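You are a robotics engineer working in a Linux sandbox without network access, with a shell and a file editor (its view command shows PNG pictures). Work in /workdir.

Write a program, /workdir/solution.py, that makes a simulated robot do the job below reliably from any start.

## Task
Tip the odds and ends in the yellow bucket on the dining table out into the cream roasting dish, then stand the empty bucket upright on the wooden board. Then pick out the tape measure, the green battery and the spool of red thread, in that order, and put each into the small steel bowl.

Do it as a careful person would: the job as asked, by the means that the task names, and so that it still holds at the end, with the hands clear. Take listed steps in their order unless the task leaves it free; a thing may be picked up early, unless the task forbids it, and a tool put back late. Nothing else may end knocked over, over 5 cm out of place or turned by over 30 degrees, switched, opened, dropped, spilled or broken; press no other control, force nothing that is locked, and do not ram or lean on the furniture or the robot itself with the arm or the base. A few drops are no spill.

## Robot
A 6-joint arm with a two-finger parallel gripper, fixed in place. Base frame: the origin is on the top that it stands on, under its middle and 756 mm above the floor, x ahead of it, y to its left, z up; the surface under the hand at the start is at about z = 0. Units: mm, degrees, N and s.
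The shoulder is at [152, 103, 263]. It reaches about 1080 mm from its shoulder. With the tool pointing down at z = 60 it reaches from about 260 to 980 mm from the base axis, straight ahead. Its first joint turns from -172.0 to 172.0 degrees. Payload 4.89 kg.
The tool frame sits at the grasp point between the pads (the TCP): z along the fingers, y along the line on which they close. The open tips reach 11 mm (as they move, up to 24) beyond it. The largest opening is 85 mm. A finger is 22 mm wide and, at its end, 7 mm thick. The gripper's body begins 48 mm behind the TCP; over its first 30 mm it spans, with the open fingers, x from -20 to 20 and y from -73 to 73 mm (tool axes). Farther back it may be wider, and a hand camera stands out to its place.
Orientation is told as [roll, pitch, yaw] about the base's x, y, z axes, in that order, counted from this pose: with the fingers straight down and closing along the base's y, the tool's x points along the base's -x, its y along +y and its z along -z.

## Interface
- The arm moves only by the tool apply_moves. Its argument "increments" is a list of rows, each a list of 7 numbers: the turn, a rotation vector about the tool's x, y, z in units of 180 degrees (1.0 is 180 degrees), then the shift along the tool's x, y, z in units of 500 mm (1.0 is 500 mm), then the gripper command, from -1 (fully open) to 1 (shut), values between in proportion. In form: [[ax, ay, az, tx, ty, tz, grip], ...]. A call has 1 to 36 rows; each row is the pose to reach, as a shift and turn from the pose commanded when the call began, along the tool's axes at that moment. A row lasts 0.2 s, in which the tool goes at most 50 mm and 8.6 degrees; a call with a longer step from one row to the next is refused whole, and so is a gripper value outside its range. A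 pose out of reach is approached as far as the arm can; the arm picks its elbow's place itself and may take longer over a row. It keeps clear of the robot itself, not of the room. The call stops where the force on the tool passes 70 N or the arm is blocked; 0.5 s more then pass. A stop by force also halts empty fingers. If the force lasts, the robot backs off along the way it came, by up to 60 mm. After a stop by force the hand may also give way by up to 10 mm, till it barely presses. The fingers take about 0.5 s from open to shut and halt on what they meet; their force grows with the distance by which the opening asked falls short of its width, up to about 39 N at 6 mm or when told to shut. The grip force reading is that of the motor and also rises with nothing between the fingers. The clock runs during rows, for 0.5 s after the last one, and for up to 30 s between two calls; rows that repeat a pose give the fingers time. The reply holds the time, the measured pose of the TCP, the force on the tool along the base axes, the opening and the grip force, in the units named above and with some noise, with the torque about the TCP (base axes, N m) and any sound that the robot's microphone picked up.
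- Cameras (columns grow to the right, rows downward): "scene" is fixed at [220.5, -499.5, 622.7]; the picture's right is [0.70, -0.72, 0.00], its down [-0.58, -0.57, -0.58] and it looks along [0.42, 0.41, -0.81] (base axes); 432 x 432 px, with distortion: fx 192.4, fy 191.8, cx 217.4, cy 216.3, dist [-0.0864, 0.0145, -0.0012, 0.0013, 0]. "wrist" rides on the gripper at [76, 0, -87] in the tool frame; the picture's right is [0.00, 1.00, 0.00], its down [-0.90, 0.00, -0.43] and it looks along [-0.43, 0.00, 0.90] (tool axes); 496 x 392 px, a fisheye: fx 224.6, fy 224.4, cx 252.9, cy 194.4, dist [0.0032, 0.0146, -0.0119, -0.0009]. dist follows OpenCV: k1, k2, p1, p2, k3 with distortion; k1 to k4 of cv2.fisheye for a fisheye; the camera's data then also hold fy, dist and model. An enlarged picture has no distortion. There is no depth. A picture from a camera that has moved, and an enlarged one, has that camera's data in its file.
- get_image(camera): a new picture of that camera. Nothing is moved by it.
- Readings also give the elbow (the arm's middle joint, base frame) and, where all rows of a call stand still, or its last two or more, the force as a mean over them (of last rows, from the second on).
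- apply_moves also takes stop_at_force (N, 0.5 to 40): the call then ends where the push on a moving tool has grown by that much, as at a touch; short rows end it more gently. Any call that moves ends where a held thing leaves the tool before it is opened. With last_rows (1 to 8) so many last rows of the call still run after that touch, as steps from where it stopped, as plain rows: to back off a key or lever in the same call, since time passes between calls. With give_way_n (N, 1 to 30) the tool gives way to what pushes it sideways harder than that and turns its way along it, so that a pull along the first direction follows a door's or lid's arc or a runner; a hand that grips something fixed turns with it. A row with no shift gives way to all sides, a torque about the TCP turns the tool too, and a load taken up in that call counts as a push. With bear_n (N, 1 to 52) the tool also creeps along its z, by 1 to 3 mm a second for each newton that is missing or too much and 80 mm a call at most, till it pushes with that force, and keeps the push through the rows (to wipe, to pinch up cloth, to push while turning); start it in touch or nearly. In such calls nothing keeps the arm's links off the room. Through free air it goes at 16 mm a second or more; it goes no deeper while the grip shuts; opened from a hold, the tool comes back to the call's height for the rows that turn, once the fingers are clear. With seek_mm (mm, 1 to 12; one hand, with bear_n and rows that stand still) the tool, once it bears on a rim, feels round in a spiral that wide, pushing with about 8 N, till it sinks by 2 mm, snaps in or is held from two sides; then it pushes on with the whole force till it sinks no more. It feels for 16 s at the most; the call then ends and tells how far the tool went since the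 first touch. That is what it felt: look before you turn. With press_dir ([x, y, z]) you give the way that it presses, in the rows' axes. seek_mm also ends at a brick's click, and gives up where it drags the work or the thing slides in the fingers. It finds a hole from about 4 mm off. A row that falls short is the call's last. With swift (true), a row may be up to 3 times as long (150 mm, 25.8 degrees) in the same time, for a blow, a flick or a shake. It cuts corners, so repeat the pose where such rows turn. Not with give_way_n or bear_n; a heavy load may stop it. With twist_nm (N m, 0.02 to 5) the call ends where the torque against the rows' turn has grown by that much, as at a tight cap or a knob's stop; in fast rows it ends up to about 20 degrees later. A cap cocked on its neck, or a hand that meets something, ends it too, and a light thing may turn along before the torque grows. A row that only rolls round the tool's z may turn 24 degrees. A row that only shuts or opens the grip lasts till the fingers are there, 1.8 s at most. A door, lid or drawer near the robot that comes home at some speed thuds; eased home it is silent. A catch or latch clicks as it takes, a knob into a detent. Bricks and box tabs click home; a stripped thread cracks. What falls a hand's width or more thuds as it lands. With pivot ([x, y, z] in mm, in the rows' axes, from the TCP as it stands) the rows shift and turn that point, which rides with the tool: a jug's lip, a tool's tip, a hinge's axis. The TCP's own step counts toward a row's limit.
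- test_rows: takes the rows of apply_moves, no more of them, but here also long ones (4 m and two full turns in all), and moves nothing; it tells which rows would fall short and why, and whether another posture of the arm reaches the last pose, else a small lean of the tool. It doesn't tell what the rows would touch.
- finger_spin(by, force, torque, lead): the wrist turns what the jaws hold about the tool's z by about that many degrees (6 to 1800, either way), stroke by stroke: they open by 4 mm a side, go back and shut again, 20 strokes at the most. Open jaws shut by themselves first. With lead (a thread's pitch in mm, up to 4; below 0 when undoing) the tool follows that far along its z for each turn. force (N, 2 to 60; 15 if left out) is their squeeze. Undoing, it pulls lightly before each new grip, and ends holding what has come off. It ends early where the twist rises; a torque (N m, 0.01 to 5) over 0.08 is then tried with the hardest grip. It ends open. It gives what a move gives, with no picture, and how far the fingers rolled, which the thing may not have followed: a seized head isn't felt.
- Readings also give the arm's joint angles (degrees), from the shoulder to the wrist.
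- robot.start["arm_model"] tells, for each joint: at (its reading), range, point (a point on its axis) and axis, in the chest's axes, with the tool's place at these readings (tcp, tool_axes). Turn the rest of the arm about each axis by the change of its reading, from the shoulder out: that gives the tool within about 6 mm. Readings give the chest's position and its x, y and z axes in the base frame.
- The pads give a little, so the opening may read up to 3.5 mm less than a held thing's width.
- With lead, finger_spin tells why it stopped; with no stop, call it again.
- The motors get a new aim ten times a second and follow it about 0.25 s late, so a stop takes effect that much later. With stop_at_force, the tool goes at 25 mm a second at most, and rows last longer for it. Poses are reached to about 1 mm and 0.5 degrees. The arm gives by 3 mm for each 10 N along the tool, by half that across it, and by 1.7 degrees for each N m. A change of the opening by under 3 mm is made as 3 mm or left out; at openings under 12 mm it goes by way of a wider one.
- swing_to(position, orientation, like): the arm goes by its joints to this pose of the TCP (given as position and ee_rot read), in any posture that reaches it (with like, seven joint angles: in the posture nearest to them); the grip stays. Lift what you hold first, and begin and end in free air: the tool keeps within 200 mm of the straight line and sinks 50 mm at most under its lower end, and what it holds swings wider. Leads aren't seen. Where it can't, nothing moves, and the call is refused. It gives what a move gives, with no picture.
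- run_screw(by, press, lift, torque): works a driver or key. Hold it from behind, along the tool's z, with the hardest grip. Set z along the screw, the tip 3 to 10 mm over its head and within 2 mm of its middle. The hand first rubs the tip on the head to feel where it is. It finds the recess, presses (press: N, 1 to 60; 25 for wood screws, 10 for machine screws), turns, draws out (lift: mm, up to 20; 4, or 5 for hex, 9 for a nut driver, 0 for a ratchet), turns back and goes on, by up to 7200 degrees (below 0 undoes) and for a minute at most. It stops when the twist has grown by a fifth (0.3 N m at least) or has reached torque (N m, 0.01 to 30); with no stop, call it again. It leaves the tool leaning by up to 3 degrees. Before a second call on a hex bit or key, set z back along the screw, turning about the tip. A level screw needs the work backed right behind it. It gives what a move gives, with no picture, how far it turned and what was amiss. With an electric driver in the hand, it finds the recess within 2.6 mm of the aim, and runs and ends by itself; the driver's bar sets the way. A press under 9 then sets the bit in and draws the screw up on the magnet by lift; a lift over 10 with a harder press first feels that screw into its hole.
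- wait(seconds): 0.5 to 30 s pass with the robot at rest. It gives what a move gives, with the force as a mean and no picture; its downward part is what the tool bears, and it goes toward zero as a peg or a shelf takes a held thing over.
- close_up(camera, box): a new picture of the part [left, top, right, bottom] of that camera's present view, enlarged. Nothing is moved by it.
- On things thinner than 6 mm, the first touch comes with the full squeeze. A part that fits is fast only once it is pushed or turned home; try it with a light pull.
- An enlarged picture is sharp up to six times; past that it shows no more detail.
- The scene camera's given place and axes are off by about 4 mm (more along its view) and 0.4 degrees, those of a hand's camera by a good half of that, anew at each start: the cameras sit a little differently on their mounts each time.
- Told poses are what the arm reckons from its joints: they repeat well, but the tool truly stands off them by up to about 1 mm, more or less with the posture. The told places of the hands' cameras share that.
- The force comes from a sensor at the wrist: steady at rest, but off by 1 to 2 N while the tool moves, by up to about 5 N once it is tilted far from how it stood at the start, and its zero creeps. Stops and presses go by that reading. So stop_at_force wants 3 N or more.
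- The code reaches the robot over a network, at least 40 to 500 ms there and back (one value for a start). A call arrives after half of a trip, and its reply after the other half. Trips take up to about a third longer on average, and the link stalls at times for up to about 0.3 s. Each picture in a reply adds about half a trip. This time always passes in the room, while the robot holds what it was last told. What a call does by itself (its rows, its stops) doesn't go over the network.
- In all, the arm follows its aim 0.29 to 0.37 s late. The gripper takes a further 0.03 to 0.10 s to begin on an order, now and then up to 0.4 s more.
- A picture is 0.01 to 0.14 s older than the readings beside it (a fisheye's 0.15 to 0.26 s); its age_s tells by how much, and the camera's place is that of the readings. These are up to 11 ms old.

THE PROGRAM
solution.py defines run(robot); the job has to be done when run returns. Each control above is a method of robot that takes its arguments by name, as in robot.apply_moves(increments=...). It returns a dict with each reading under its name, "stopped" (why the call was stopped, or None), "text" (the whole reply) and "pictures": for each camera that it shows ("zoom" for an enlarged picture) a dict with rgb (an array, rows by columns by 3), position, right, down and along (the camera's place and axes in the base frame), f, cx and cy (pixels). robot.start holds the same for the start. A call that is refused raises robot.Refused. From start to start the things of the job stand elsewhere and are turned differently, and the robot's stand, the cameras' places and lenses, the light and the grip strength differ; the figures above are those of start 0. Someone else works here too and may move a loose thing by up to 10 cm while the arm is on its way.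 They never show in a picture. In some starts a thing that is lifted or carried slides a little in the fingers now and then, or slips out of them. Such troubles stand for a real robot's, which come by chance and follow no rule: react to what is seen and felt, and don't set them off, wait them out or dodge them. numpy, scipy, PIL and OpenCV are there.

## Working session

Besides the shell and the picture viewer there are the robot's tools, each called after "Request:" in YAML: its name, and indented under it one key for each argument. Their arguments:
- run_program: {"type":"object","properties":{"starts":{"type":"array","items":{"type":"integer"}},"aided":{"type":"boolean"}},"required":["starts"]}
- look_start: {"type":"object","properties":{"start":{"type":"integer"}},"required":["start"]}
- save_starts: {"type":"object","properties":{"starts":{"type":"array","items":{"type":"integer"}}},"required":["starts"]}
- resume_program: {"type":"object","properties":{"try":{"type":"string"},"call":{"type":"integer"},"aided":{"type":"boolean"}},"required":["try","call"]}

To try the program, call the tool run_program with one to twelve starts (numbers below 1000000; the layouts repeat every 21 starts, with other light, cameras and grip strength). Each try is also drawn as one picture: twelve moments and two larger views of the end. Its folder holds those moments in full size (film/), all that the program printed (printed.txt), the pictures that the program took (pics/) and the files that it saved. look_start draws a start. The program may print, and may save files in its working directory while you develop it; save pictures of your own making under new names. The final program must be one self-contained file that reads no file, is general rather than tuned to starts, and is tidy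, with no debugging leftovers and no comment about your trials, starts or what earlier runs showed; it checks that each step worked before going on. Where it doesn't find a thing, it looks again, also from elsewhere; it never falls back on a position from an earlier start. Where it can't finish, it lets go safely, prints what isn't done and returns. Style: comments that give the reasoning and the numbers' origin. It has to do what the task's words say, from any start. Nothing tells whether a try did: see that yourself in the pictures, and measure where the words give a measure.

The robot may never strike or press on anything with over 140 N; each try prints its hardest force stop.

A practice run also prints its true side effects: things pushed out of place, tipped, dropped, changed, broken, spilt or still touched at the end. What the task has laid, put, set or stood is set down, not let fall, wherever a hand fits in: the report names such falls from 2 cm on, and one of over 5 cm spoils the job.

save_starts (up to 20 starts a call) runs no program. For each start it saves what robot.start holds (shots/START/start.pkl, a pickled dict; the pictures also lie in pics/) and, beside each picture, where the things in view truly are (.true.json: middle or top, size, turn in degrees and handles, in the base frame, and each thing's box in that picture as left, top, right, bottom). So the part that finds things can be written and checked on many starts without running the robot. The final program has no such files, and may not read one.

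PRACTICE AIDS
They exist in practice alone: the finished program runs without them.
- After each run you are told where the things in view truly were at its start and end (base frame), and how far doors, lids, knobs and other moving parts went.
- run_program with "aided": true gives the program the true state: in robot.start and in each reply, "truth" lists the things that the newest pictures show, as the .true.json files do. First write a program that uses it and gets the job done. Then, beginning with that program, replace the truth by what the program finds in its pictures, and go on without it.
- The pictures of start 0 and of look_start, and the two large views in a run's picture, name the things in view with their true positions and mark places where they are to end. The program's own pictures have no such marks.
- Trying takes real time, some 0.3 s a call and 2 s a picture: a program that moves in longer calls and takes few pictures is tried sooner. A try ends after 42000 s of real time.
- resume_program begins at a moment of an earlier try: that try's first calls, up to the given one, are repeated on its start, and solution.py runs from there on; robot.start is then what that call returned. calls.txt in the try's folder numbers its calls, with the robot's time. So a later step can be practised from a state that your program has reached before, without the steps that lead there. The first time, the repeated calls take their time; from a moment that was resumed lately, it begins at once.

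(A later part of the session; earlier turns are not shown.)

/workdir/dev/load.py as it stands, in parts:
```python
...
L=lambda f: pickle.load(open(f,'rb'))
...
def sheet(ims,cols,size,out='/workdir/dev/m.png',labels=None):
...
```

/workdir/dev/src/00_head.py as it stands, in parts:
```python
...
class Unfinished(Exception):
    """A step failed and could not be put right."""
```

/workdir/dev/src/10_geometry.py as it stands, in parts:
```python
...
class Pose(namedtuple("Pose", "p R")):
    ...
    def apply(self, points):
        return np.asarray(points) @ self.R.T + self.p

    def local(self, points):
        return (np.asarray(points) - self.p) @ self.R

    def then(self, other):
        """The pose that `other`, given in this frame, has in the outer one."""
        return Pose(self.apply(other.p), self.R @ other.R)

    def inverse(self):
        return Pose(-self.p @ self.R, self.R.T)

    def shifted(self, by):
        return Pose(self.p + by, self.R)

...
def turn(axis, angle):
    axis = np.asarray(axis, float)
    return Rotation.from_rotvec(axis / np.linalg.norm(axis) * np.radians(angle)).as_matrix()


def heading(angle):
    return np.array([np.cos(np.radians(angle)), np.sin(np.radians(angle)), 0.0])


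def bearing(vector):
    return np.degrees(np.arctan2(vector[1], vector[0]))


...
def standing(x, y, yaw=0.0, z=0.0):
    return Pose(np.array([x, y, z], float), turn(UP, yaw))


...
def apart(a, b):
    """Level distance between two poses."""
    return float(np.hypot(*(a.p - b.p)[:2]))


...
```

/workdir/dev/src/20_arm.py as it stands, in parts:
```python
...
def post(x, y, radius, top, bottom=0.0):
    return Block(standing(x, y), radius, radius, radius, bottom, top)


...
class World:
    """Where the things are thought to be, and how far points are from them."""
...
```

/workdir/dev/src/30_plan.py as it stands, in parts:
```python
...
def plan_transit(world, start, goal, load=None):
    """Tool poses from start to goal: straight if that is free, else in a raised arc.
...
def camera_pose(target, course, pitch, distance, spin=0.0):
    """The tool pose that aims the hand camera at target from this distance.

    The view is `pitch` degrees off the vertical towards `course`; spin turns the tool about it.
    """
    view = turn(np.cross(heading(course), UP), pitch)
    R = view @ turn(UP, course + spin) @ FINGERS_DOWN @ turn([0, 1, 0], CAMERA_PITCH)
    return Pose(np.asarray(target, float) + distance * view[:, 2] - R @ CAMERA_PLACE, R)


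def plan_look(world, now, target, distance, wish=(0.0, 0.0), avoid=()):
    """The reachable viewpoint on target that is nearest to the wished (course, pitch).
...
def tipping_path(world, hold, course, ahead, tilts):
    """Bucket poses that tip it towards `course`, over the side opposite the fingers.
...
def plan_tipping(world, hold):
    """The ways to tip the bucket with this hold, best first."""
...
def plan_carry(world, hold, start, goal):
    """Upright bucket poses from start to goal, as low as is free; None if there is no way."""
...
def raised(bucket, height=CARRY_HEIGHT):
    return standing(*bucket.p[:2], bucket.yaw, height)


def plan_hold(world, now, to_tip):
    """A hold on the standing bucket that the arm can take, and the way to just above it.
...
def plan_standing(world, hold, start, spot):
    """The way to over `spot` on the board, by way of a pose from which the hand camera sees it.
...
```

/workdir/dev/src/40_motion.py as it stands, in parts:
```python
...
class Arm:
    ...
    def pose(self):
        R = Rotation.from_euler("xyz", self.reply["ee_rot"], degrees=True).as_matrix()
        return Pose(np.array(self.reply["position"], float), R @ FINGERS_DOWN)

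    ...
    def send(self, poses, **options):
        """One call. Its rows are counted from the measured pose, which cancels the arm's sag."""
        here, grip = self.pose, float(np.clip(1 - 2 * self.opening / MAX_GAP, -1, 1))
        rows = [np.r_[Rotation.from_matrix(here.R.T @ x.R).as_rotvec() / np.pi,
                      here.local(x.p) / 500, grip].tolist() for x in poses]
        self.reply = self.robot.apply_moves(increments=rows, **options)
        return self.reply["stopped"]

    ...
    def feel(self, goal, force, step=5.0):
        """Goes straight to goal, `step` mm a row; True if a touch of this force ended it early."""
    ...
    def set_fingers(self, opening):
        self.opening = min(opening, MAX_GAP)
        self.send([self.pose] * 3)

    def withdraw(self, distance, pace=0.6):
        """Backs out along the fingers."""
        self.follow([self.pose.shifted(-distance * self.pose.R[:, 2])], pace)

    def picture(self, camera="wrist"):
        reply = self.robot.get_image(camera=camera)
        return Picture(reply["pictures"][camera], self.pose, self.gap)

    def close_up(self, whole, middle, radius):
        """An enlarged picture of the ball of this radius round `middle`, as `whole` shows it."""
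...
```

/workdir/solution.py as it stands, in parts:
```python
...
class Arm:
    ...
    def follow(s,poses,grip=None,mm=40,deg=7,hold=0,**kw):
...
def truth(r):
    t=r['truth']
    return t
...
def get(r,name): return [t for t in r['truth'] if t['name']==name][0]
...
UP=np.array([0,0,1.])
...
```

View /workdir/dev/m.png

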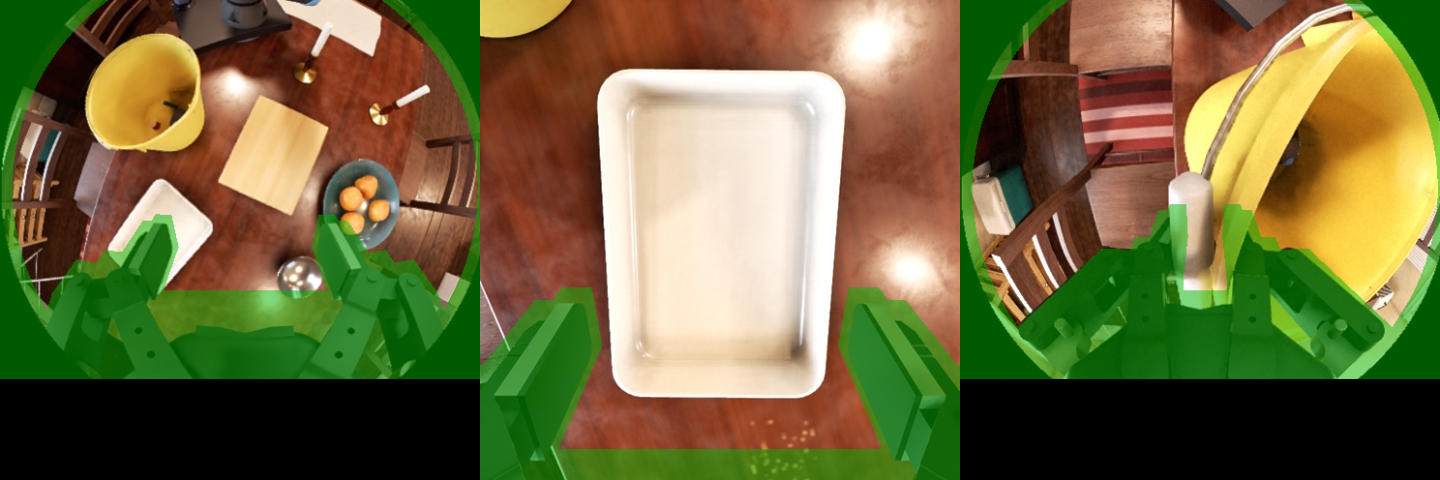

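```bash
cd /workdir && python3 - <<'E'
p='/workdir/dev/src/30_plan.py'; s=open(p).read()
s=s.replace('''    The view is `pitch` degrees off the vertical towards `course`; spin turns the tool about it.
    """''','''    The view is `pitch` degrees off the vertical towards `course`; spin turns the tool about it.
    The target shows 15 degrees above the picture's middle, well away from the fingers.
    """''').replace('turn([0, 1, 0], CAMERA_PITCH)','turn([0, 1, 0], CAMERA_PITCH - 15)')
open(p,'w').write(s)
E
cat > dev/shim.py <<'E'


# ======================================================================== DEV SHIM
import pickle as _pk, sys as _sys, time as _time, traceback as _tb
_LOG = open('log.txt', 'a') if False else None
def log(*a):
    with open('log.txt', 'a') as f: print(*a, file=f)
class _Spy:
    def __init__(s, robot):
        s._r = robot; s.start = robot.start; s.Refused = robot.Refused; s.n = 0; s.last = robot.start; s.truth = {}; s.tag = ''
        s._note(robot.start)
    def _note(s, r):
        for t in r.get('truth') or []: s.truth[t['name']] = t
    def _who(s):
        f = _sys._getframe(2); names = []
        while f and f.f_code.co_name not in ('run', '_run'):
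            names.append(f.f_code.co_name); f = f.f_back
        return '<'.join(n for n in names if n not in ('send', 'picture', '<lambda>', '<listcomp>'))[:70]
    def __getattr__(s, name):
        def call(**kw):
            r = getattr(s._r, name)(**kw); s.n += 1; s._note(r)
            if name in ('get_image', 'close_up'):
                d = list(r['pictures'].values())[0]
                _pk.dump(dict(data=d, position=s.last['position'], ee_rot=s.last['ee_rot'], gap=s.last['finger_gap'], truth=dict(s.truth), seen=[t['name'] for t in r.get('truth') or []], tag=s.tag, who=s._who()), open('p%03d.pkl' % s.n, 'wb'))
                log(s.n, name, s.tag, s._who())
            elif name == 'apply_moves':
                s.last = r
                log(s.n, 't', r['t'], s._who(), 'rows', len(kw['increments']), 'p', r['position'], 'F', r['wrist_force'], 'gap', r['finger_gap'], *(['STOP', r['stopped']] if r['stopped'] else []), *[l for l in r['text'].split('\n') if 'sound' in l.lower() or 'heard' in l.lower()])
            return r
        return call
E
cat > dev/collect.py <<'E'
def run(robot):
    robot=_Spy(robot); arm=Arm(robot); w=World()
    def tp(n,d=0):
        t=robot.truth[n]; return standing(*t['centre'][:2],t['yaw']+d)
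    def pic(tag):
        robot.tag=tag; return arm.picture()
    def go(goal): arm.follow(plan_transit(w,arm.pose,goal))
    def look(tag,target,d,wish=(0,0),avoid=()):
        arm.follow(plan_look(w,arm.pose,np.array(target,float),d,wish,avoid)); return pic(tag)
    arm.follow([arm.pose.shifted(UP*max(450-arm.pose.p[2],0))])
    B=[-70,-40,-10,20]
    if bearing(arm.pose.p-SHOULDER)>-25: B=B[::-1]
    for a in B:
        go(camera_pose(SHOULDER*[1,1,0]+500*heading(a),a,0,630)); pic('survey')
    w.bucket,w.dish,w.board,w.bowl=tp('bucket',90),tp('roasting dish'),tp('bread board'),tp('prep bowl')
    B=tp('bucket'); B0=standing(304,-332,-45)
    for (x,y),r,h in (((297,127),22,265),((509,340),22,265),((297,127),45,60),((509,340),45,60),((764,127),140,105)):
        p=B.apply(B0.local([x,y,0])); w.others.append(post(p[0],p[1],r,h))
    for k in range(3):
        look('bucket',w.bucket.p+[0,0,265],300); w.bucket=tp('bucket',90)
        hold,path=plan_hold(w,arm.pose,True); arm.opening=55; arm.follow(path); pic('above')
        if apart(w.bucket,tp('bucket',90))<5: break
        log('MOVED bucket'); w.bucket=tp('bucket',90)
    if arm.feel(w.bucket.then(hold.grip),8): raise Unfinished('touch')
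    arm.set_fingers(0); pic('gripped')
    arm.follow([raised(w.bucket).then(hold.grip)],0.5); pic('lifted')
    def held(): return arm.pose.then(hold.grip.inverse())
    def tools(path): return [b.then(hold.grip) for b in path]
    start=raised(w.bucket)
    for k in range(3):
        for way in plan_tipping(w,hold):
            hov=tipping_path(w,hold,way.course,way.ahead,[0])[0]
            path=plan_carry(w,hold,start,hov)
            if path: break
        arm.follow(tools(path),0.7); pic('hover'); start=hov
        if apart(w.dish,tp('roasting dish'))<10: break
        log('MOVED dish'); w.dish=tp('roasting dish')
    log('way',way,hold.angle)
    T=lambda t: tools(tipping_path(w,hold,way.course,way.ahead,t))
    arm.follow(T(np.linspace(0,70,8)),0.7); arm.follow(T(np.linspace(70,way.limit,12)),0.25); arm.send([arm.pose]*5); pic('tipped')
    arm.follow(T(np.linspace(way.limit,70,12)),0.6); arm.follow(T(np.linspace(70,0,8)),0.8); pic('emptied')
    for k in range(3):
        path,over=plan_standing(w,hold,start,w.board.p)
        arm.follow(tools(path),0.8); pic('board'); start=path[-1]
        if apart(w.board,tp('bread board'))<5: break
        log('MOVED board'); w.board=tp('bread board')
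    arm.follow(tools(plan_carry(w,hold,start,over)),0.8); pic('over')
    arm.follow(tools([raised(over,45)]),0.5)
    arm.feel(raised(over,10).then(hold.grip),5,2.0); pic('down')
    arm.set_fingers(55); arm.withdraw(100); w.bucket=raised(over,16)
    look('stood',w.bucket.p+[0,0,265],300); w.bucket=raised(tp('bucket',90),16); w.dish=tp('roasting dish')
    arm.opening=MAX_GAP
    p=look('bowl',w.bowl.p+[0,0,40],260); arm.close_up(p,w.bowl.p+[0,0,40],95)
    p=look('dish',w.dish.p,330); arm.close_up(p,w.dish.p,200)
    for x,y in ((0,-130),(0,130)):
        c=w.dish.apply([x,y,240]); d=w.dish.p-c
        p=look('items',w.dish.p,265,(bearing(d),28))
        for n in ('tape measure','battery','spool of thread'):
            robot.tag='zoom '+n
            if n in robot.truth: arm.close_up(p,np.array(robot.truth[n]['centre']),70)
    print('ok')
E
cat > dev/build.sh <<'E'
#!/bin/bash
# build.sh final | dev | FILE
cd /workdir
case $1 in
 final) cat dev/src/[0-9]*.py > solution.py;;
 dev) cat dev/src/[0-9]*.py dev/shim.py dev/devrun.py > solution.py;;
 *) cat dev/src/[0-9]*.py dev/shim.py $1 > solution.py;;
esac
python3 -m py_compile solution.py && wc -l solution.py
E
chmod +x dev/build.sh; dev/build.sh dev/collect.py
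```

```text
816 solution.py
```

Request:
run_program:
  starts: [0]
  aided: true

```text
start 0: the program ran to its end; ended at 109 s after 55 calls; force stops 0; side effects: none; picture: runs/009_start0/film.png
truly, at the start (base frame, mm): bucket middle [304.0, -332.0, 133.0], turned -45.0 degrees; roasting dish middle [642.0, -495.0, 30.0], turned 29.0 degrees; bread board middle [523.0, -71.0, 8.0], turned 45.0 degrees; tape measure middle [332.0, -304.0, 37.0], turned -45.0 degrees; prep bowl middle [893.0, -133.0, 30.0], turned 13.0 degrees; battery middle [255.0, -325.0, 11.0], turned -45.0 degrees; spool of thread middle [304.0, -389.0, 24.0], turned -45.0 degrees; bucket handle middle [210.0, -426.0, 238.0], turned to 93.0 degrees (shut 93.0, open -93.0); table candle middle [297.0, 127.0, 185.0], turned -45.0 degrees
truly, at the end (base frame, mm): bucket middle [523.0, -69.0, 149.0], turned 130.0 degrees; roasting dish middle [642.0, -495.0, 30.0], turned 29.0 degrees; bread board middle [523.0, -71.0, 8.0], turned 45.0 degrees; tape measure middle [597.0, -494.0, 21.0], turned 56.0 degrees; battery middle [640.0, -470.0, 12.0], turned -132.0 degrees; spool of thread middle [653.0, -439.0, 20.0], turned -172.0 degrees
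truly, parts that move: bucket handle turns from 93 (shut) to -93 (open) degrees: 93 at the start, 85.6 to 93 on the way, 93 at the end
ok
```

```bash
cd /workdir && cut -c1-150 runs/009_start0/log.txt | grep -v -e get_image -e close_up | sed -n '6,26p'; cat > dev/see.py <<'E'
exec(open('/workdir/dev/load.py').read())
# see.py COLS SIZE files...
fs=sys.argv[3:]; D=[L(f) for f in fs]
sheet([d['data']['rgb'] for d in D],int(sys.argv[1]),int(sys.argv[2]),labels=[f.split('/')[-1][1:4]+' '+d['tag'] for f,d in zip(fs,D)])
E
python3 dev/see.py 5 300 runs/009_start0/p*.pkl; python3 -c "
import pickle,glob
d=pickle.load(open(sorted(glob.glob('runs/009_start0/p*.pkl'))[-1],'rb'))
for k,v in d['truth'].items(): print(v)"
```

```text
10 t 19.8 follow<look rows 10 p [338.1, -378.5, 465.6] F [-0.1, 0.5, 0.4] gap 85.2
12 t 24.3 follow rows 11 p [200.7, -437.1, 327.9] F [0.4, -0.1, 0.5] gap 55.2
14 t 29.4 feel rows 21 p [208.5, -426.6, 228.8] F [-0.1, 0.2, 0.0] gap 55.2
15 t 31.1 set_fingers rows 3 p [208.7, -426.5, 228.8] F [-0.4, -0.6, 1.0] gap 27.6
17 t 34.2 follow rows 11 p [208.4, -427.8, 334.8] F [0.3, -0.2, -7.5] gap 27.2
19 t 41.2 follow rows 27 p [552.4, -441.2, 334.4] F [-0.5, 0.3, -6.5] gap 25.2
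way Tipping(cost=np.float64(-2.401270189221924), course=np.float64(149.0), ahead=240, limit=np.int64(121)) 180
21 t 46.5 follow rows 21 p [829.1, -604.4, 385.5] F [-0.2, -1.9, -8.7] gap 23.6
22 t 51.4 follow rows 20 p [725.4, -545.7, 354.1] F [0.0, -2.4, -8.6] gap 24.0
23 t 56.1 follow rows 20 p [619.5, -480.5, 332.4] F [-0.1, -2.0, -4.3] gap 24.0 heard: thud
24 t 57.8  rows 5 p [619.5, -480.5, 332.4] F [0.3, -2.1, -4.0] gap 24.0
26 t 62.3 follow rows 18 p [826.8, -607.5, 384.9] F [-0.6, -2.5, -6.2] gap 24.0
27 t 67.0 follow rows 19 p [551.7, -441.0, 335.1] F [0.4, 0.9, -4.3] gap 23.6
29 t 71.8 follow rows 18 p [497.9, -93.4, 334.4] F [-0.2, -0.1, -4.1] gap 23.6
31 t 75.0 follow rows 11 p [626.3, 15.9, 333.7] F [-0.2, 0.1, -4.2] gap 23.6
33 t 77.5 follow rows 8 p [626.3, 15.2, 274.8] F [0.1, 1.0, -3.3] gap 23.6
34 t 80.7 feel rows 19 p [626.7, 15.8, 254.5] F [-0.4, 0.5, -3.3] gap 23.6 STOP stopped in row 13: the force on the tool changed by as much as was ask
36 t 82.5 set_fingers rows 3 p [626.6, 15.8, 254.6] F [0.1, 0.7, -0.4] gap 55.2
37 t 85.2 follow<withdraw rows 10 p [635.0, 24.0, 353.4] F [0.8, 0.5, -0.3] gap 55.2
38 t 91.0 follow<look rows 25 p [581.4, -79.9, 481.5] F [0.3, 1.4, 0.6] gap 55.2
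40 t 95.6 follow<look rows 18 p [883.9, -191.0, 200.7] F [-0.1, 0.4, 0.3] gap 85.2
{'name': 'bucket', 'centre': [523.0, -69.0, 149.0], 'size': [280.0, 276.0, 265.0], 'yaw': 130.0, 'tilt': 0, 'foot_top_z': [16.0, 281.0]}
{'name': 'roasting dish', 'centre': [642.0, -495.0, 30.0], 'size': [220.0, 320.0, 60.0], 'yaw': 29.0, 'tilt': 0, 'foot_top_z': [0.0, 60.0]}
{'name': 'bread board', 'centre': [523.0, -71.0, 8.0], 'size': [240.0, 300.0, 16.0], 'yaw': 45.0, 'tilt': 0, 'foot_top_z': [0.0, 16.0]}
{'name': 'tape measure', 'centre': [597.0, -494.0, 21.0], 'size': [72.0, 32.0, 67.0], 'yaw': 56.0, 'tilt': 90, 'foot_top_z': [5.0, 37.0]}
{'name': 'prep bowl', 'centre': [893.0, -133.0, 30.0], 'size': [140.0, 133.0, 61.0], 'yaw': 13.0, 'tilt': 0, 'foot_top_z': [0.0, 61.0]}
{'name': 'battery', 'centre': [640.0, -470.0, 12.0], 'size': [14.0, 49.0, 14.0], 'yaw': -132.0, 'tilt': 130, 'foot_top_z': [2.0, 22.0]}
{'name': 'spool of thread', 'centre': [653.0, -439.0, 20.0], 'size': [30.0, 30.0, 40.0], 'yaw': -172.0, 'tilt': 90, 'foot_top_z': [-1.0, 41.0]}
{'name': 'bucket handle', 'centre': [624.0, 17.0, 254.0], 'handles': [[634.0, 25.0, 253.0]], 'moves': 'turns', 'axis': [-0.64, 0.77, 0.0], 'pivot': [523.0, -69.0, 261.0], 'now': 93.0, 'shut_open': [93.0, -93.0]}
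{'name': 'table candle', 'centre': [297.0, 127.0, 185.0], 'size': [20.0, 20.0, 150.0], 'yaw': -45.0, 'tilt': 0, 'foot_top_z': [110.0, 260.0]}
{'name': 'candlestick', 'centre': [509.0, 340.0, 65.0], 'size': [84.0, 84.0, 130.0], 'yaw': -45.0, 'tilt': 0, 'foot_top_z': [0.0, 130.0]}
{'name': 'orange', 'centre': [717.0, 167.0, 35.0], 'corners': [[732.0, 196.0, 31.0], [688.0, 187.0, 23.0], [698.0, 134.0, 32.0], [755.0, 161.0, 30.0]], 'top_z': 71.0}
{'name': 'fruit bowl', 'centre': [764.0, 128.0, 31.0], 'size': [280.0, 266.0, 61.0], 'yaw': -45.0, 'tilt': 0, 'foot_top_z': [0.0, 62.0]}
```

View /workdir/dev/m.png

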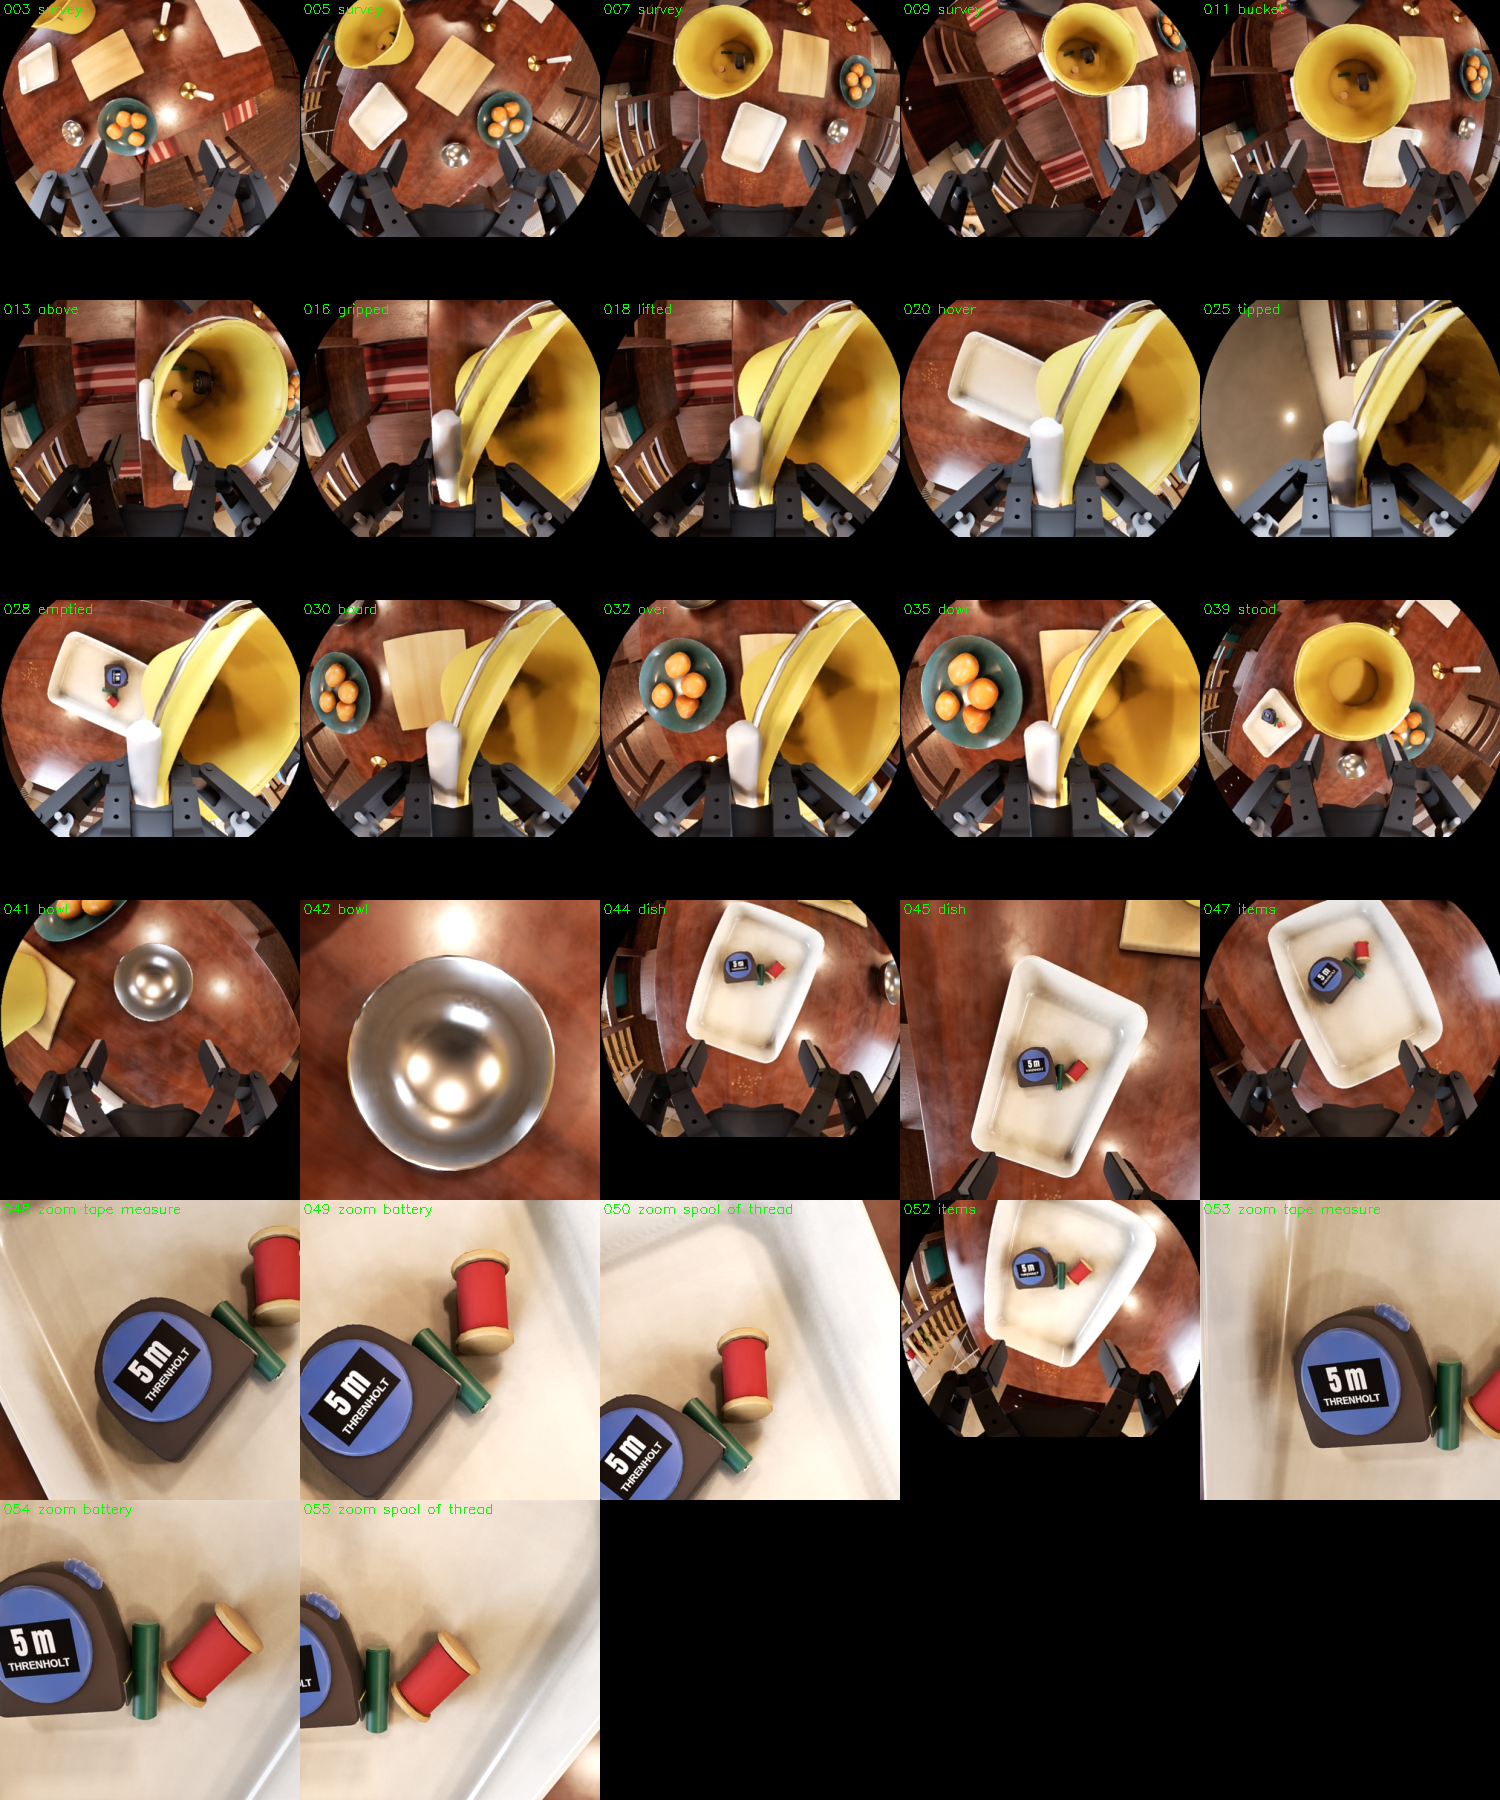

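```bash
cd /workdir && sed -i 's/CAMERA_PITCH - 15)/CAMERA_PITCH - 8)/; s/target shows 15 degrees above/target shows 8 degrees above/' dev/src/30_plan.py && dev/build.sh dev/collect.py
```

```text
816 solution.py
```

Request:
run_program:
  starts: [22,23,24,25,26,27,28,29,30,31,32,34]
  aided: true

```text
start 22: the program ran to its end; ended at 138 s after 56 calls; force stops 0; side effects: bucket tipped; picture: runs/010_start22/film.png
truly, at the start (base frame, mm): bucket middle [340.0, -297.0, 133.0], turned -45.0 degrees; roasting dish middle [706.0, -469.0, 30.0], turned -134.0 degrees; bread board middle [559.0, -35.0, 8.0], turned 45.0 degrees; tape measure middle [368.0, -269.0, 37.0], turned -45.0 degrees; prep bowl middle [1030.0, -232.0, 30.0], turned 114.0 degrees; battery middle [290.0, -289.0, 11.0], turned -45.0 degrees; spool of thread middle [340.0, -353.0, 24.0], turned -45.0 degrees; bucket handle middle [246.0, -391.0, 238.0], turned to 93.0 degrees (shut 93.0, open -93.0)
truly, at the end (base frame, mm): bucket middle [697.0, -137.0, 132.0], turned 169.0 degrees; roasting dish middle [706.0, -469.0, 30.0], turned -134.0 degrees; bread board middle [558.0, -34.0, 8.0], turned 45.0 degrees; prep bowl middle [1030.0, -232.0, 30.0], turned 114.0 degrees
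truly, parts that move: bucket handle turns from 93 (shut) to -93 (open) degrees: 93 at the start, -20.2 to 93 on the way, 52.4 at the end
ok

start 23: the program ran to its end; ended at 117 s after 57 calls; force stops 0; side effects: bucket tipped; picture: runs/010_start23/film.png
truly, at the start (base frame, mm): bucket middle [269.0, -297.0, 133.0], turned -45.0 degrees; roasting dish middle [552.0, -551.0, 30.0], turned -45.0 degrees; bread board middle [488.0, -35.0, 8.0], turned 45.0 degrees; tape measure middle [297.0, -269.0, 37.0], turned -45.0 degrees; prep bowl middle [766.0, -187.0, 30.0], turned -111.0 degrees; battery middle [220.0, -289.0, 11.0], turned -45.0 degrees; spool of thread middle [269.0, -353.0, 24.0], turned -45.0 degrees
truly, at the end (base frame, mm): bucket middle [350.0, -146.0, 133.0], turned -161.0 degrees; roasting dish middle [552.0, -551.0, 30.0], turned -45.0 degrees; bread board middle [488.0, -35.0, 8.0], turned 45.0 degrees; prep bowl middle [766.0, -187.0, 30.0], turned -111.0 degrees
truly, parts that move: bucket handle turns from 93 (shut) to -93 (open) degrees: 93 at the start, -32.3 to 93 on the way, 93 at the end
ok

start 24: the program ran to its end; ended at 125 s after 56 calls; force stops 0; side effects: none; picture: runs/010_start24/film.png
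truly, at the start (base frame, mm): bucket middle [670.0, -450.0, 133.0], turned 90.0 degrees; roasting dish middle [487.0, 80.0, 30.0], turned -80.0 degrees; bread board middle [330.0, -480.0, 8.0], turned -180.0 degrees; tape measure middle [630.0, -450.0, 37.0], turned 90.0 degrees; prep bowl middle [347.0, -181.0, 30.0], turned -152.0 degrees; battery middle [700.0, -490.0, 11.0], turned 90.0 degrees; spool of thread middle [710.0, -410.0, 24.0], turned 90.0 degrees
truly, at the end (base frame, mm): bucket middle [329.0, -471.0, 149.0], turned 113.0 degrees; roasting dish middle [487.0, 80.0, 30.0], turned -80.0 degrees; bread board middle [330.0, -480.0, 8.0], turned -180.0 degrees; tape measure middle [545.0, 135.0, 21.0], turned 154.0 degrees; prep bowl middle [347.0, -181.0, 30.0], turned -153.0 degrees; battery middle [465.0, 160.0, 12.0], turned -98.0 degrees; spool of thread middle [481.0, 29.0, 20.0], turned -137.0 degrees
truly, parts that move: bucket handle turns from 93 (shut) to -93 (open) degrees: 93 at the start, 69.5 to 93 on the way, 93 at the end
ok

start 25: the program crashed; ended at 40 s after 19 calls; force stops 0; side effects: bucket was dropped, not set down; picture: runs/010_start25/film.png
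truly, at the start (base frame, mm): bucket middle [304.0, -262.0, 133.0], turned -45.0 degrees; roasting dish middle [702.0, -459.0, 30.0], turned -140.0 degrees; bread board middle [523.0, 0.0, 8.0], turned 45.0 degrees; tape measure middle [332.0, -233.0, 37.0], turned -45.0 degrees; prep bowl middle [896.0, -309.0, 30.0], turned 179.0 degrees; battery middle [255.0, -254.0, 11.0], turned -45.0 degrees; spool of thread middle [304.0, -318.0, 24.0], turned -45.0 degrees; bucket handle middle [210.0, -355.0, 238.0], turned to 93.0 degrees (shut 93.0, open -93.0)
truly, at the end (base frame, mm): bucket middle [286.0, -295.0, 133.0], turned -44.0 degrees; roasting dish middle [702.0, -459.0, 30.0], turned -140.0 degrees; bread board middle [523.0, 0.0, 8.0], turned 45.0 degrees; tape measure middle [304.0, -254.0, 37.0], turned -45.0 degrees; prep bowl middle [896.0, -309.0, 30.0], turned 179.0 degrees; battery middle [244.0, -264.0, 11.0], turned 169.0 degrees; spool of thread middle [261.0, -302.0, 19.0], turned -83.0 degrees; bucket handle middle [194.0, -391.0, 238.0], turned to 93.0 degrees (shut 93.0, open -93.0)
truly, parts that move: bucket handle turns from 93 (shut) to -93 (open) degrees: 93 at the start, 91.8 to 93 on the way, 93 at the end
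Traceback (most recent call last):
  File "solution.py", line 790, in run
    arm.follow(tools(path),0.7); pic('hover'); start=hov
    ~~~~~~~~~~^^^^^^^^^^^^^^^^^
  File "solution.py", line 636, in follow
    raise Stopped(self.reply["stopped"])
<run_path>.Stopped: stopped in row 5: the held thing left the tool; the commanded pose is now the measured one

start 26: the program ran to its end; ended at 121 s after 56 calls; force stops 0; side effects: none; picture: runs/010_start26/film.png
truly, at the start (base frame, mm): bucket middle [304.0, -332.0, 133.0], turned -45.0 degrees; roasting dish middle [587.0, -587.0, 30.0], turned -45.0 degrees; bread board middle [523.0, -71.0, 8.0], turned 45.0 degrees; tape measure middle [332.0, -304.0, 37.0], turned -45.0 degrees; prep bowl middle [839.0, -304.0, 30.0], turned 54.0 degrees; battery middle [255.0, -325.0, 11.0], turned -45.0 degrees; spool of thread middle [304.0, -389.0, 24.0], turned -45.0 degrees; bucket handle middle [210.0, -426.0, 238.0], turned to 93.0 degrees (shut 93.0, open -93.0)
truly, at the end (base frame, mm): bucket middle [523.0, -71.0, 149.0], turned -150.0 degrees; roasting dish middle [587.0, -587.0, 30.0], turned -45.0 degrees; bread board middle [523.0, -71.0, 8.0], turned 45.0 degrees; tape measure middle [596.0, -521.0, 21.0], turned -1.0 degrees; prep bowl middle [839.0, -304.0, 30.0], turned 54.0 degrees; battery middle [561.0, -576.0, 12.0], turned 75.0 degrees; spool of thread middle [599.0, -456.0, 20.0], turned -47.0 degrees
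truly, parts that move: bucket handle turns from 93 (shut) to -93 (open) degrees: 93 at the start, 84.9 to 93 on the way, 93 at the end
ok

start 27: the program crashed; ended at 68 s after 27 calls; force stops 1, the hardest at 70 N; side effects: bucket is still touched; bucket/bail is still touched; picture: runs/010_start27/film.png
truly, at the start (base frame, mm): bucket middle [304.0, -262.0, 133.0], turned -45.0 degrees; roasting dish middle [644.0, -467.0, 30.0], turned 72.0 degrees; bread board middle [523.0, 0.0, 8.0], turned 45.0 degrees; tape measure middle [332.0, -233.0, 37.0], turned -45.0 degrees; prep bowl middle [890.0, -257.0, 30.0], turned -145.0 degrees; battery middle [255.0, -254.0, 11.0], turned -45.0 degrees; spool of thread middle [304.0, -318.0, 24.0], turned -45.0 degrees; table candle middle [509.0, 410.0, 185.0], turned -45.0 degrees; table candle middle [297.0, 198.0, 185.0], turned -45.0 degrees; orange middle [733.0, 174.0, 34.0]; orange middle [717.0, 238.0, 35.0]; orange middle [805.0, 147.0, 38.0]; fruit bowl middle [764.0, 198.0, 31.0], turned -45.0 degrees; orange middle [806.0, 257.0, 37.0]
truly, at the end (base frame, mm): bucket middle [547.0, -358.0, 224.0], turned 43.0 degrees; roasting dish middle [644.0, -467.0, 30.0], turned 72.0 degrees; prep bowl middle [890.0, -257.0, 30.0], turned -145.0 degrees; bucket handle middle [581.0, -400.0, 396.0], turned to 85.4 degrees (shut 93.0, open -93.0)
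truly, parts that move: bucket handle turns from 93 (shut) to -93 (open) degrees: 93 at the start, 79.4 to 93 on the way, 85.4 at the end
Traceback (most recent call last):
  File "solution.py", line 796, in run
    arm.follow(T(np.linspace(way.limit,70,12)),0.6); arm.follow(T(np.linspace(70,0,8)),0.8); pic('emptied')
                                                     ~~~~~~~~~~^^^^^^^^^^^^^^^^^^^^^^^^^^^^
  File "solution.py", line 636, in follow
    raise Stopped(self.reply["stopped"])
<run_path>.Stopped: stopped in row 18: the force on the tool passed its limit at 70 N (the readings are from after the stop); the commanded pose is now the measured one

start 28: the program ran to its end; ended at 119 s after 56 calls; force stops 0; side effects: none; picture: runs/010_start28/film.png
truly, at the start (base frame, mm): bucket middle [304.0, -332.0, 133.0], turned -45.0 degrees; roasting dish middle [620.0, -503.0, 30.0], turned -118.0 degrees; bread board middle [523.0, -71.0, 8.0], turned 45.0 degrees; tape measure middle [332.0, -304.0, 37.0], turned -45.0 degrees; prep bowl middle [918.0, -236.0, 30.0], turned 107.0 degrees; battery middle [255.0, -325.0, 11.0], turned -45.0 degrees; spool of thread middle [304.0, -389.0, 24.0], turned -45.0 degrees; bucket handle middle [210.0, -426.0, 238.0], turned to 93.0 degrees (shut 93.0, open -93.0)
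truly, at the end (base frame, mm): bucket middle [523.0, -71.0, 149.0], turned 130.0 degrees; roasting dish middle [620.0, -503.0, 30.0], turned -118.0 degrees; bread board middle [523.0, -71.0, 8.0], turned 45.0 degrees; tape measure middle [578.0, -503.0, 21.0], turned 82.0 degrees; prep bowl middle [918.0, -236.0, 30.0], turned 107.0 degrees; battery middle [701.0, -528.0, 12.0], turned 163.0 degrees; spool of thread middle [569.0, -379.0, 20.0], turned 62.0 degrees
truly, parts that move: bucket handle turns from 93 (shut) to -93 (open) degrees: 93 at the start, 85.1 to 93 on the way, 93 at the end
ok

start 29: the program ran to its end; ended at 120 s after 57 calls; force stops 0; side effects: none; picture: runs/010_start29/film.png
truly, at the start (base frame, mm): bucket middle [304.0, -262.0, 133.0], turned -45.0 degrees; roasting dish middle [647.0, -539.0, 30.0], turned -137.0 degrees; bread board middle [523.0, 0.0, 8.0], turned 45.0 degrees; tape measure middle [332.0, -233.0, 37.0], turned -45.0 degrees; prep bowl middle [820.0, -309.0, 30.0], turned 155.0 degrees; battery middle [255.0, -254.0, 11.0], turned -45.0 degrees; spool of thread middle [304.0, -318.0, 24.0], turned -45.0 degrees; bucket handle middle [210.0, -355.0, 238.0], turned to 93.0 degrees (shut 93.0, open -93.0)
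truly, at the end (base frame, mm): bucket middle [525.0, 6.0, 149.0], turned 149.0 degrees; roasting dish middle [647.0, -539.0, 30.0], turned -137.0 degrees; bread board middle [523.0, 0.0, 8.0], turned 45.0 degrees; tape measure middle [600.0, -526.0, 21.0], turned 76.0 degrees; prep bowl middle [820.0, -309.0, 30.0], turned 155.0 degrees; battery middle [722.0, -514.0, 12.0], turned -156.0 degrees; spool of thread middle [623.0, -392.0, 20.0], turned 42.0 degrees
truly, parts that move: bucket handle turns from 93 (shut) to -93 (open) degrees: 93 at the start, 83.7 to 93 on the way, 93 at the end
ok

start 30: the program ran to its end; ended at 128 s after 57 calls; force stops 0; side effects: none; picture: runs/010_start30/film.png
truly, at the start (base frame, mm): bucket middle [304.0, -332.0, 133.0], turned -45.0 degrees; roasting dish middle [663.0, -522.0, 30.0], turned -31.0 degrees; bread board middle [523.0, -71.0, 8.0], turned 45.0 degrees; tape measure middle [332.0, -304.0, 37.0], turned -45.0 degrees; prep bowl middle [900.0, -243.0, 30.0], turned 113.0 degrees; battery middle [255.0, -325.0, 11.0], turned -45.0 degrees; spool of thread middle [304.0, -389.0, 24.0], turned -45.0 degrees; bucket handle middle [210.0, -426.0, 238.0], turned to 93.0 degrees (shut 93.0, open -93.0)
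truly, at the end (base frame, mm): bucket middle [523.0, -70.0, 149.0], turned -130.0 degrees; roasting dish middle [663.0, -522.0, 30.0], turned -31.0 degrees; bread board middle [523.0, -71.0, 8.0], turned 45.0 degrees; tape measure middle [659.0, -471.0, 21.0], turned -12.0 degrees; prep bowl middle [900.0, -243.0, 30.0], turned 113.0 degrees; battery middle [657.0, -530.0, 12.0], turned 142.0 degrees; spool of thread middle [651.0, -382.0, 20.0], turned -27.0 degrees
truly, parts that move: bucket handle turns from 93 (shut) to -93 (open) degrees: 93 at the start, 86 to 93 on the way, 93 at the end
ok

start 31: the program ran to its end; ended at 112 s after 56 calls; force stops 0; side effects: none; picture: runs/010_start31/film.png
truly, at the start (base frame, mm): bucket middle [304.0, -262.0, 133.0], turned -45.0 degrees; roasting dish middle [587.0, -516.0, 30.0], turned -45.0 degrees; bread board middle [523.0, 0.0, 8.0], turned 45.0 degrees; tape measure middle [332.0, -233.0, 37.0], turned -45.0 degrees; prep bowl middle [1001.0, -116.0, 30.0], turned -117.0 degrees; battery middle [255.0, -254.0, 11.0], turned -45.0 degrees; spool of thread middle [304.0, -318.0, 24.0], turned -45.0 degrees; table candle middle [297.0, 198.0, 185.0], turned -45.0 degrees
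truly, at the end (base frame, mm): bucket middle [523.0, 0.0, 149.0], turned -150.0 degrees; roasting dish middle [587.0, -516.0, 30.0], turned -45.0 degrees; bread board middle [523.0, 0.0, 8.0], turned 45.0 degrees; tape measure middle [608.0, -471.0, 21.0], turned 4.0 degrees; prep bowl middle [1001.0, -116.0, 30.0], turned -117.0 degrees; battery middle [582.0, -518.0, 12.0], turned -93.0 degrees; spool of thread middle [694.0, -485.0, 25.0], turned -179.0 degrees
truly, parts that move: bucket handle turns from 93 (shut) to -93 (open) degrees: 93 at the start, 85.9 to 93 on the way, 93 at the end
ok

start 32: the program ran to its end; ended at 128 s after 58 calls; force stops 0; side effects: none; picture: runs/010_start32/film.png
truly, at the start (base frame, mm): bucket middle [304.0, -262.0, 133.0], turned -45.0 degrees; roasting dish middle [694.0, -518.0, 30.0], turned 129.0 degrees; bread board middle [523.0, 0.0, 8.0], turned 45.0 degrees; tape measure middle [332.0, -233.0, 37.0], turned -45.0 degrees; prep bowl middle [985.0, -303.0, 30.0], turned 3.0 degrees; battery middle [255.0, -254.0, 11.0], turned -45.0 degrees; spool of thread middle [304.0, -318.0, 24.0], turned -45.0 degrees; bucket handle middle [210.0, -355.0, 238.0], turned to 93.0 degrees (shut 93.0, open -93.0)
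truly, at the end (base frame, mm): bucket middle [523.0, 0.0, 149.0], turned 150.0 degrees; roasting dish middle [694.0, -518.0, 30.0], turned 129.0 degrees; bread board middle [523.0, 0.0, 8.0], turned 45.0 degrees; tape measure middle [662.0, -530.0, 21.0], turned 81.0 degrees; prep bowl middle [985.0, -303.0, 30.0], turned 3.0 degrees; battery middle [645.0, -441.0, 12.0], turned 130.0 degrees; spool of thread middle [688.0, -429.0, 20.0], turned 15.0 degrees
truly, parts that move: bucket handle turns from 93 (shut) to -93 (open) degrees: 93 at the start, 85.8 to 93 on the way, 93 at the end
ok

start 34: the program crashed; ended at 66 s after 26 calls; force stops 1, the hardest at 371 N; side effects: bucket tipped; bucket/bail is still touched; picture: runs/010_start34/film.png
truly, at the start (base frame, mm): bucket middle [304.0, -332.0, 133.0], turned -45.0 degrees; roasting dish middle [643.0, -371.0, 30.0], turned -44.0 degrees; bread board middle [523.0, -71.0, 8.0], turned 45.0 degrees; tape measure middle [332.0, -304.0, 37.0], turned -45.0 degrees; prep bowl middle [969.0, -202.0, 30.0], turned -132.0 degrees; battery middle [255.0, -325.0, 11.0], turned -45.0 degrees; spool of thread middle [304.0, -389.0, 24.0], turned -45.0 degrees; bucket handle middle [210.0, -426.0, 238.0], turned to 93.0 degrees (shut 93.0, open -93.0); table candle middle [297.0, 127.0, 185.0], turned -45.0 degrees
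truly, at the end (base frame, mm): bucket middle [684.0, -623.0, 167.0], turned 3.0 degrees; roasting dish middle [638.0, -407.0, 30.0], turned -43.0 degrees; bread board middle [523.0, -71.0, 8.0], turned 45.0 degrees; tape measure middle [681.0, -639.0, 40.0], turned 5.0 degrees; prep bowl middle [969.0, -202.0, 30.0], turned -132.0 degrees; battery middle [622.0, -643.0, 30.0], turned -57.0 degrees; spool of thread middle [731.0, -623.0, 38.0], turned -148.0 degrees; bucket handle middle [672.0, -426.0, 257.0], turned to -55.6 degrees (shut 93.0, open -93.0)
truly, parts that move: bucket handle turns from 93 (shut) to -93 (open) degrees: 93 at the start, -55.6 to 93 on the way, -55.6 at the end
Traceback (most recent call last):
  File "solution.py", line 796, in run
    arm.follow(T(np.linspace(way.limit,70,12)),0.6); arm.follow(T(np.linspace(70,0,8)),0.8); pic('emptied')
    ~~~~~~~~~~^^^^^^^^^^^^^^^^^^^^^^^^^^^^^^^^^^^^^
  File "solution.py", line 636, in follow
    raise Stopped(self.reply["stopped"])
<run_path>.Stopped: stopped in row 2: the force on the tool passed its limit at 371 N (the readings are from after the stop); the commanded pose is now the measured one
```

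```bash
cd /workdir && for s in 22 23 27 34 25; do echo "== $s"; grep -v -e get_image -e close_up runs/010_start$s/log.txt | sed -n '/feel/,$p' | head -15 | sed 's/np.float64//g; s/np.int64//g; s/ rows [0-9]*//; s/follow//; s/stopped in row//' | cut -c1-135; done
```

```text
== 22
14 t 35.1 feel p [244.4, -392.8, 228.1] F [0.6, -0.8, 0.1] gap 55.1
15 t 36.9 set_fingers p [244.6, -392.6, 228.3] F [1.4, 0.8, 0.1] gap 27.5
17 t 40.6  p [245.0, -391.5, 334.5] F [0.2, -0.1, -7.3] gap 32.7
19 t 46.4  p [441.1, -484.7, 334.1] F [0.4, 0.2, -6.8] gap 32.7
20 t 51.0  p [604.3, -442.8, 333.6] F [-0.3, -0.3, -6.5] gap 32.7
way Tipping(cost=(-0.8824623208298732), course=(166.0), ahead=240, limit=(124)) 180
22 t 56.9  p [915.9, -520.2, 384.4] F [-0.6, -1.1, -8.1] gap 19.2
23 t 63.0  p [793.8, -490.9, 355.5] F [0.7, -1.5, -8.6] gap 34.0
24 t 68.2  p [666.3, -459.9, 325.5] F [1.0, -1.1, -8.2] gap 53.2
25 t 70.2  p [666.3, -459.9, 325.5] F [0.9, -1.1, -8.7] gap 49.7
27 t 75.5  p [915.2, -522.3, 387.4] F [-0.7, -0.8, -8.5] gap 20.0
28 t 80.3  p [606.4, -443.5, 352.5] F [5.8, -2.0, 18.6] gap 25.1
30 t 85.7  p [539.7, -64.0, 328.8] F [0.0, -2.1, -4.0] gap 20.5
32 t 89.6  p [626.2, 82.1, 333.4] F [0.0, -2.5, -4.4] gap 20.5
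34 t 92.8  p [626.3, 82.7, 276.2] F [-1.3, 1.7, 0.1] gap 20.5
== 23
14 t 28.9 feel p [173.9, -392.8, 229.2] F [-0.3, -0.3, 0.3] gap 55.2
15 t 30.4 set_fingers p [173.9, -392.8, 229.2] F [-0.9, -1.2, -0.6] gap 27.2
17 t 33.5  p [174.1, -392.6, 334.5] F [-0.2, -0.1, -7.3] gap 27.2
19 t 39.3  p [580.1, -448.5, 334.1] F [0.1, -1.0, -8.2] gap 24.8
way Tipping(cost=(-0.5468534978213655), course=(75.0), ahead=240, limit=(121)) 180
21 t 44.5  p [495.3, -759.2, 385.6] F [-0.4, 1.1, -7.8] gap 22.8
22 t 50.3  p [526.8, -644.4, 355.3] F [-1.1, 0.6, -6.7] gap 30.0
23 t 55.0  p [559.4, -525.2, 333.7] F [-0.4, 0.4, -6.5] gap 48.8
24 t 56.8  p [559.4, -525.2, 333.7] F [-0.2, 0.9, -6.5] gap 48.8
26 t 61.5  p [495.4, -759.6, 385.8] F [0.4, 1.0, -8.1] gap 22.4
27 t 66.0  p [578.0, -453.2, 347.7] F [-3.5, -8.7, 15.9] gap 30.0
29 t 70.6  p [462.1, -270.5, 334.1] F [0.6, -2.3, -3.0] gap 20.0
30 t 75.9  p [507.0, -65.5, 337.4] F [-0.8, 0.3, -2.1] gap 20.4
32 t 79.0  p [420.7, 82.0, 333.4] F [-0.3, -0.6, -2.9] gap 20.4
34 t 81.5  p [420.6, 82.7, 275.0] F [-0.1, 0.9, -1.8] gap 20.0
== 27
14 t 29.4 feel p [207.8, -357.1, 228.9] F [-0.1, 0.0, 0.8] gap 55.2
15 t 31.3 set_fingers p [208.2, -357.2, 229.0] F [-1.1, -0.3, 3.2] gap 27.6
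17 t 34.7  p [209.6, -356.8, 333.9] F [-1.1, 1.3, -7.8] gap 24.5
19 t 41.0  p [574.1, -389.2, 335.8] F [-1.0, -0.4, -7.5] gap 24.5
way Tipping(cost=(0.17335995926650716), course=(132.0), ahead=240, limit=(121)) 180
21 t 47.2  p [789.3, -627.3, 383.7] F [-2.0, 0.0, -8.2] gap 22.3
22 t 52.1  p [709.3, -539.6, 355.1] F [-3.1, -1.3, -9.2] gap 22.9
23 t 56.9  p [626.0, -446.5, 333.2] F [-4.2, -1.5, -8.1] gap 22.3 heard: thud, thud
24 t 58.8  p [625.9, -446.4, 333.1] F [-3.4, -1.4, -7.7] gap 22.3
26 t 63.5  p [788.1, -628.0, 386.1] F [-1.8, -0.6, -5.5] gap 19.2
27 t 67.7  p [586.8, -406.3, 379.2] F [1.8, -1.5, 4.3] gap 21.7 STOP  18: the force on the tool passed its limit at 70 N (the readings 
== 34
14 t 33.3 feel p [208.7, -427.8, 228.9] F [0.2, 0.4, 0.6] gap 55.3
15 t 35.2 set_fingers p [208.8, -427.5, 229.0] F [-0.4, -1.1, 0.4] gap 27.2
17 t 38.9  p [209.0, -426.3, 333.5] F [0.7, -0.4, -6.8] gap 23.9
19 t 45.6  p [641.2, -265.6, 336.6] F [0.9, 1.2, -1.9] gap 18.4
way Tipping(cost=(12.506473415454568), course=(91.0), ahead=240, limit=(118)) 180
21 t 52.4  p [645.6, -572.5, 383.0] F [2.2, 0.7, -4.3] gap 16.7
22 t 57.2  p [643.7, -459.7, 355.7] F [3.7, 1.7, -4.7] gap 28.3
23 t 61.4  p [643.2, -352.4, 341.5] F [4.3, 0.8, -3.7] gap 46.4
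24 t 63.4  p [643.2, -352.5, 341.6] F [4.4, 0.5, -3.5] gap 46.7
26 t 66.0  p [658.2, -424.2, 267.3] F [30.6, -21.5, 20.4] gap 23.9 STOP  2: the force on the tool passed its limit at 371 N (the readin
== 25
14 t 32.2 feel p [208.5, -357.3, 228.6] F [0.2, -0.7, 0.2] gap 55.1
15 t 34.5 set_fingers p [208.8, -357.2, 228.8] F [-0.1, -1.4, 0.0] gap 27.7
17 t 37.7  p [209.1, -357.2, 334.0] F [0.8, -0.5, -6.8] gap 29.6
19 t 40.0  p [249.1, -387.2, 333.9] F [0.2, -0.7, -0.1] gap 0.0 STOP  5: the held thing left the tool; the commanded pose is now the me
```

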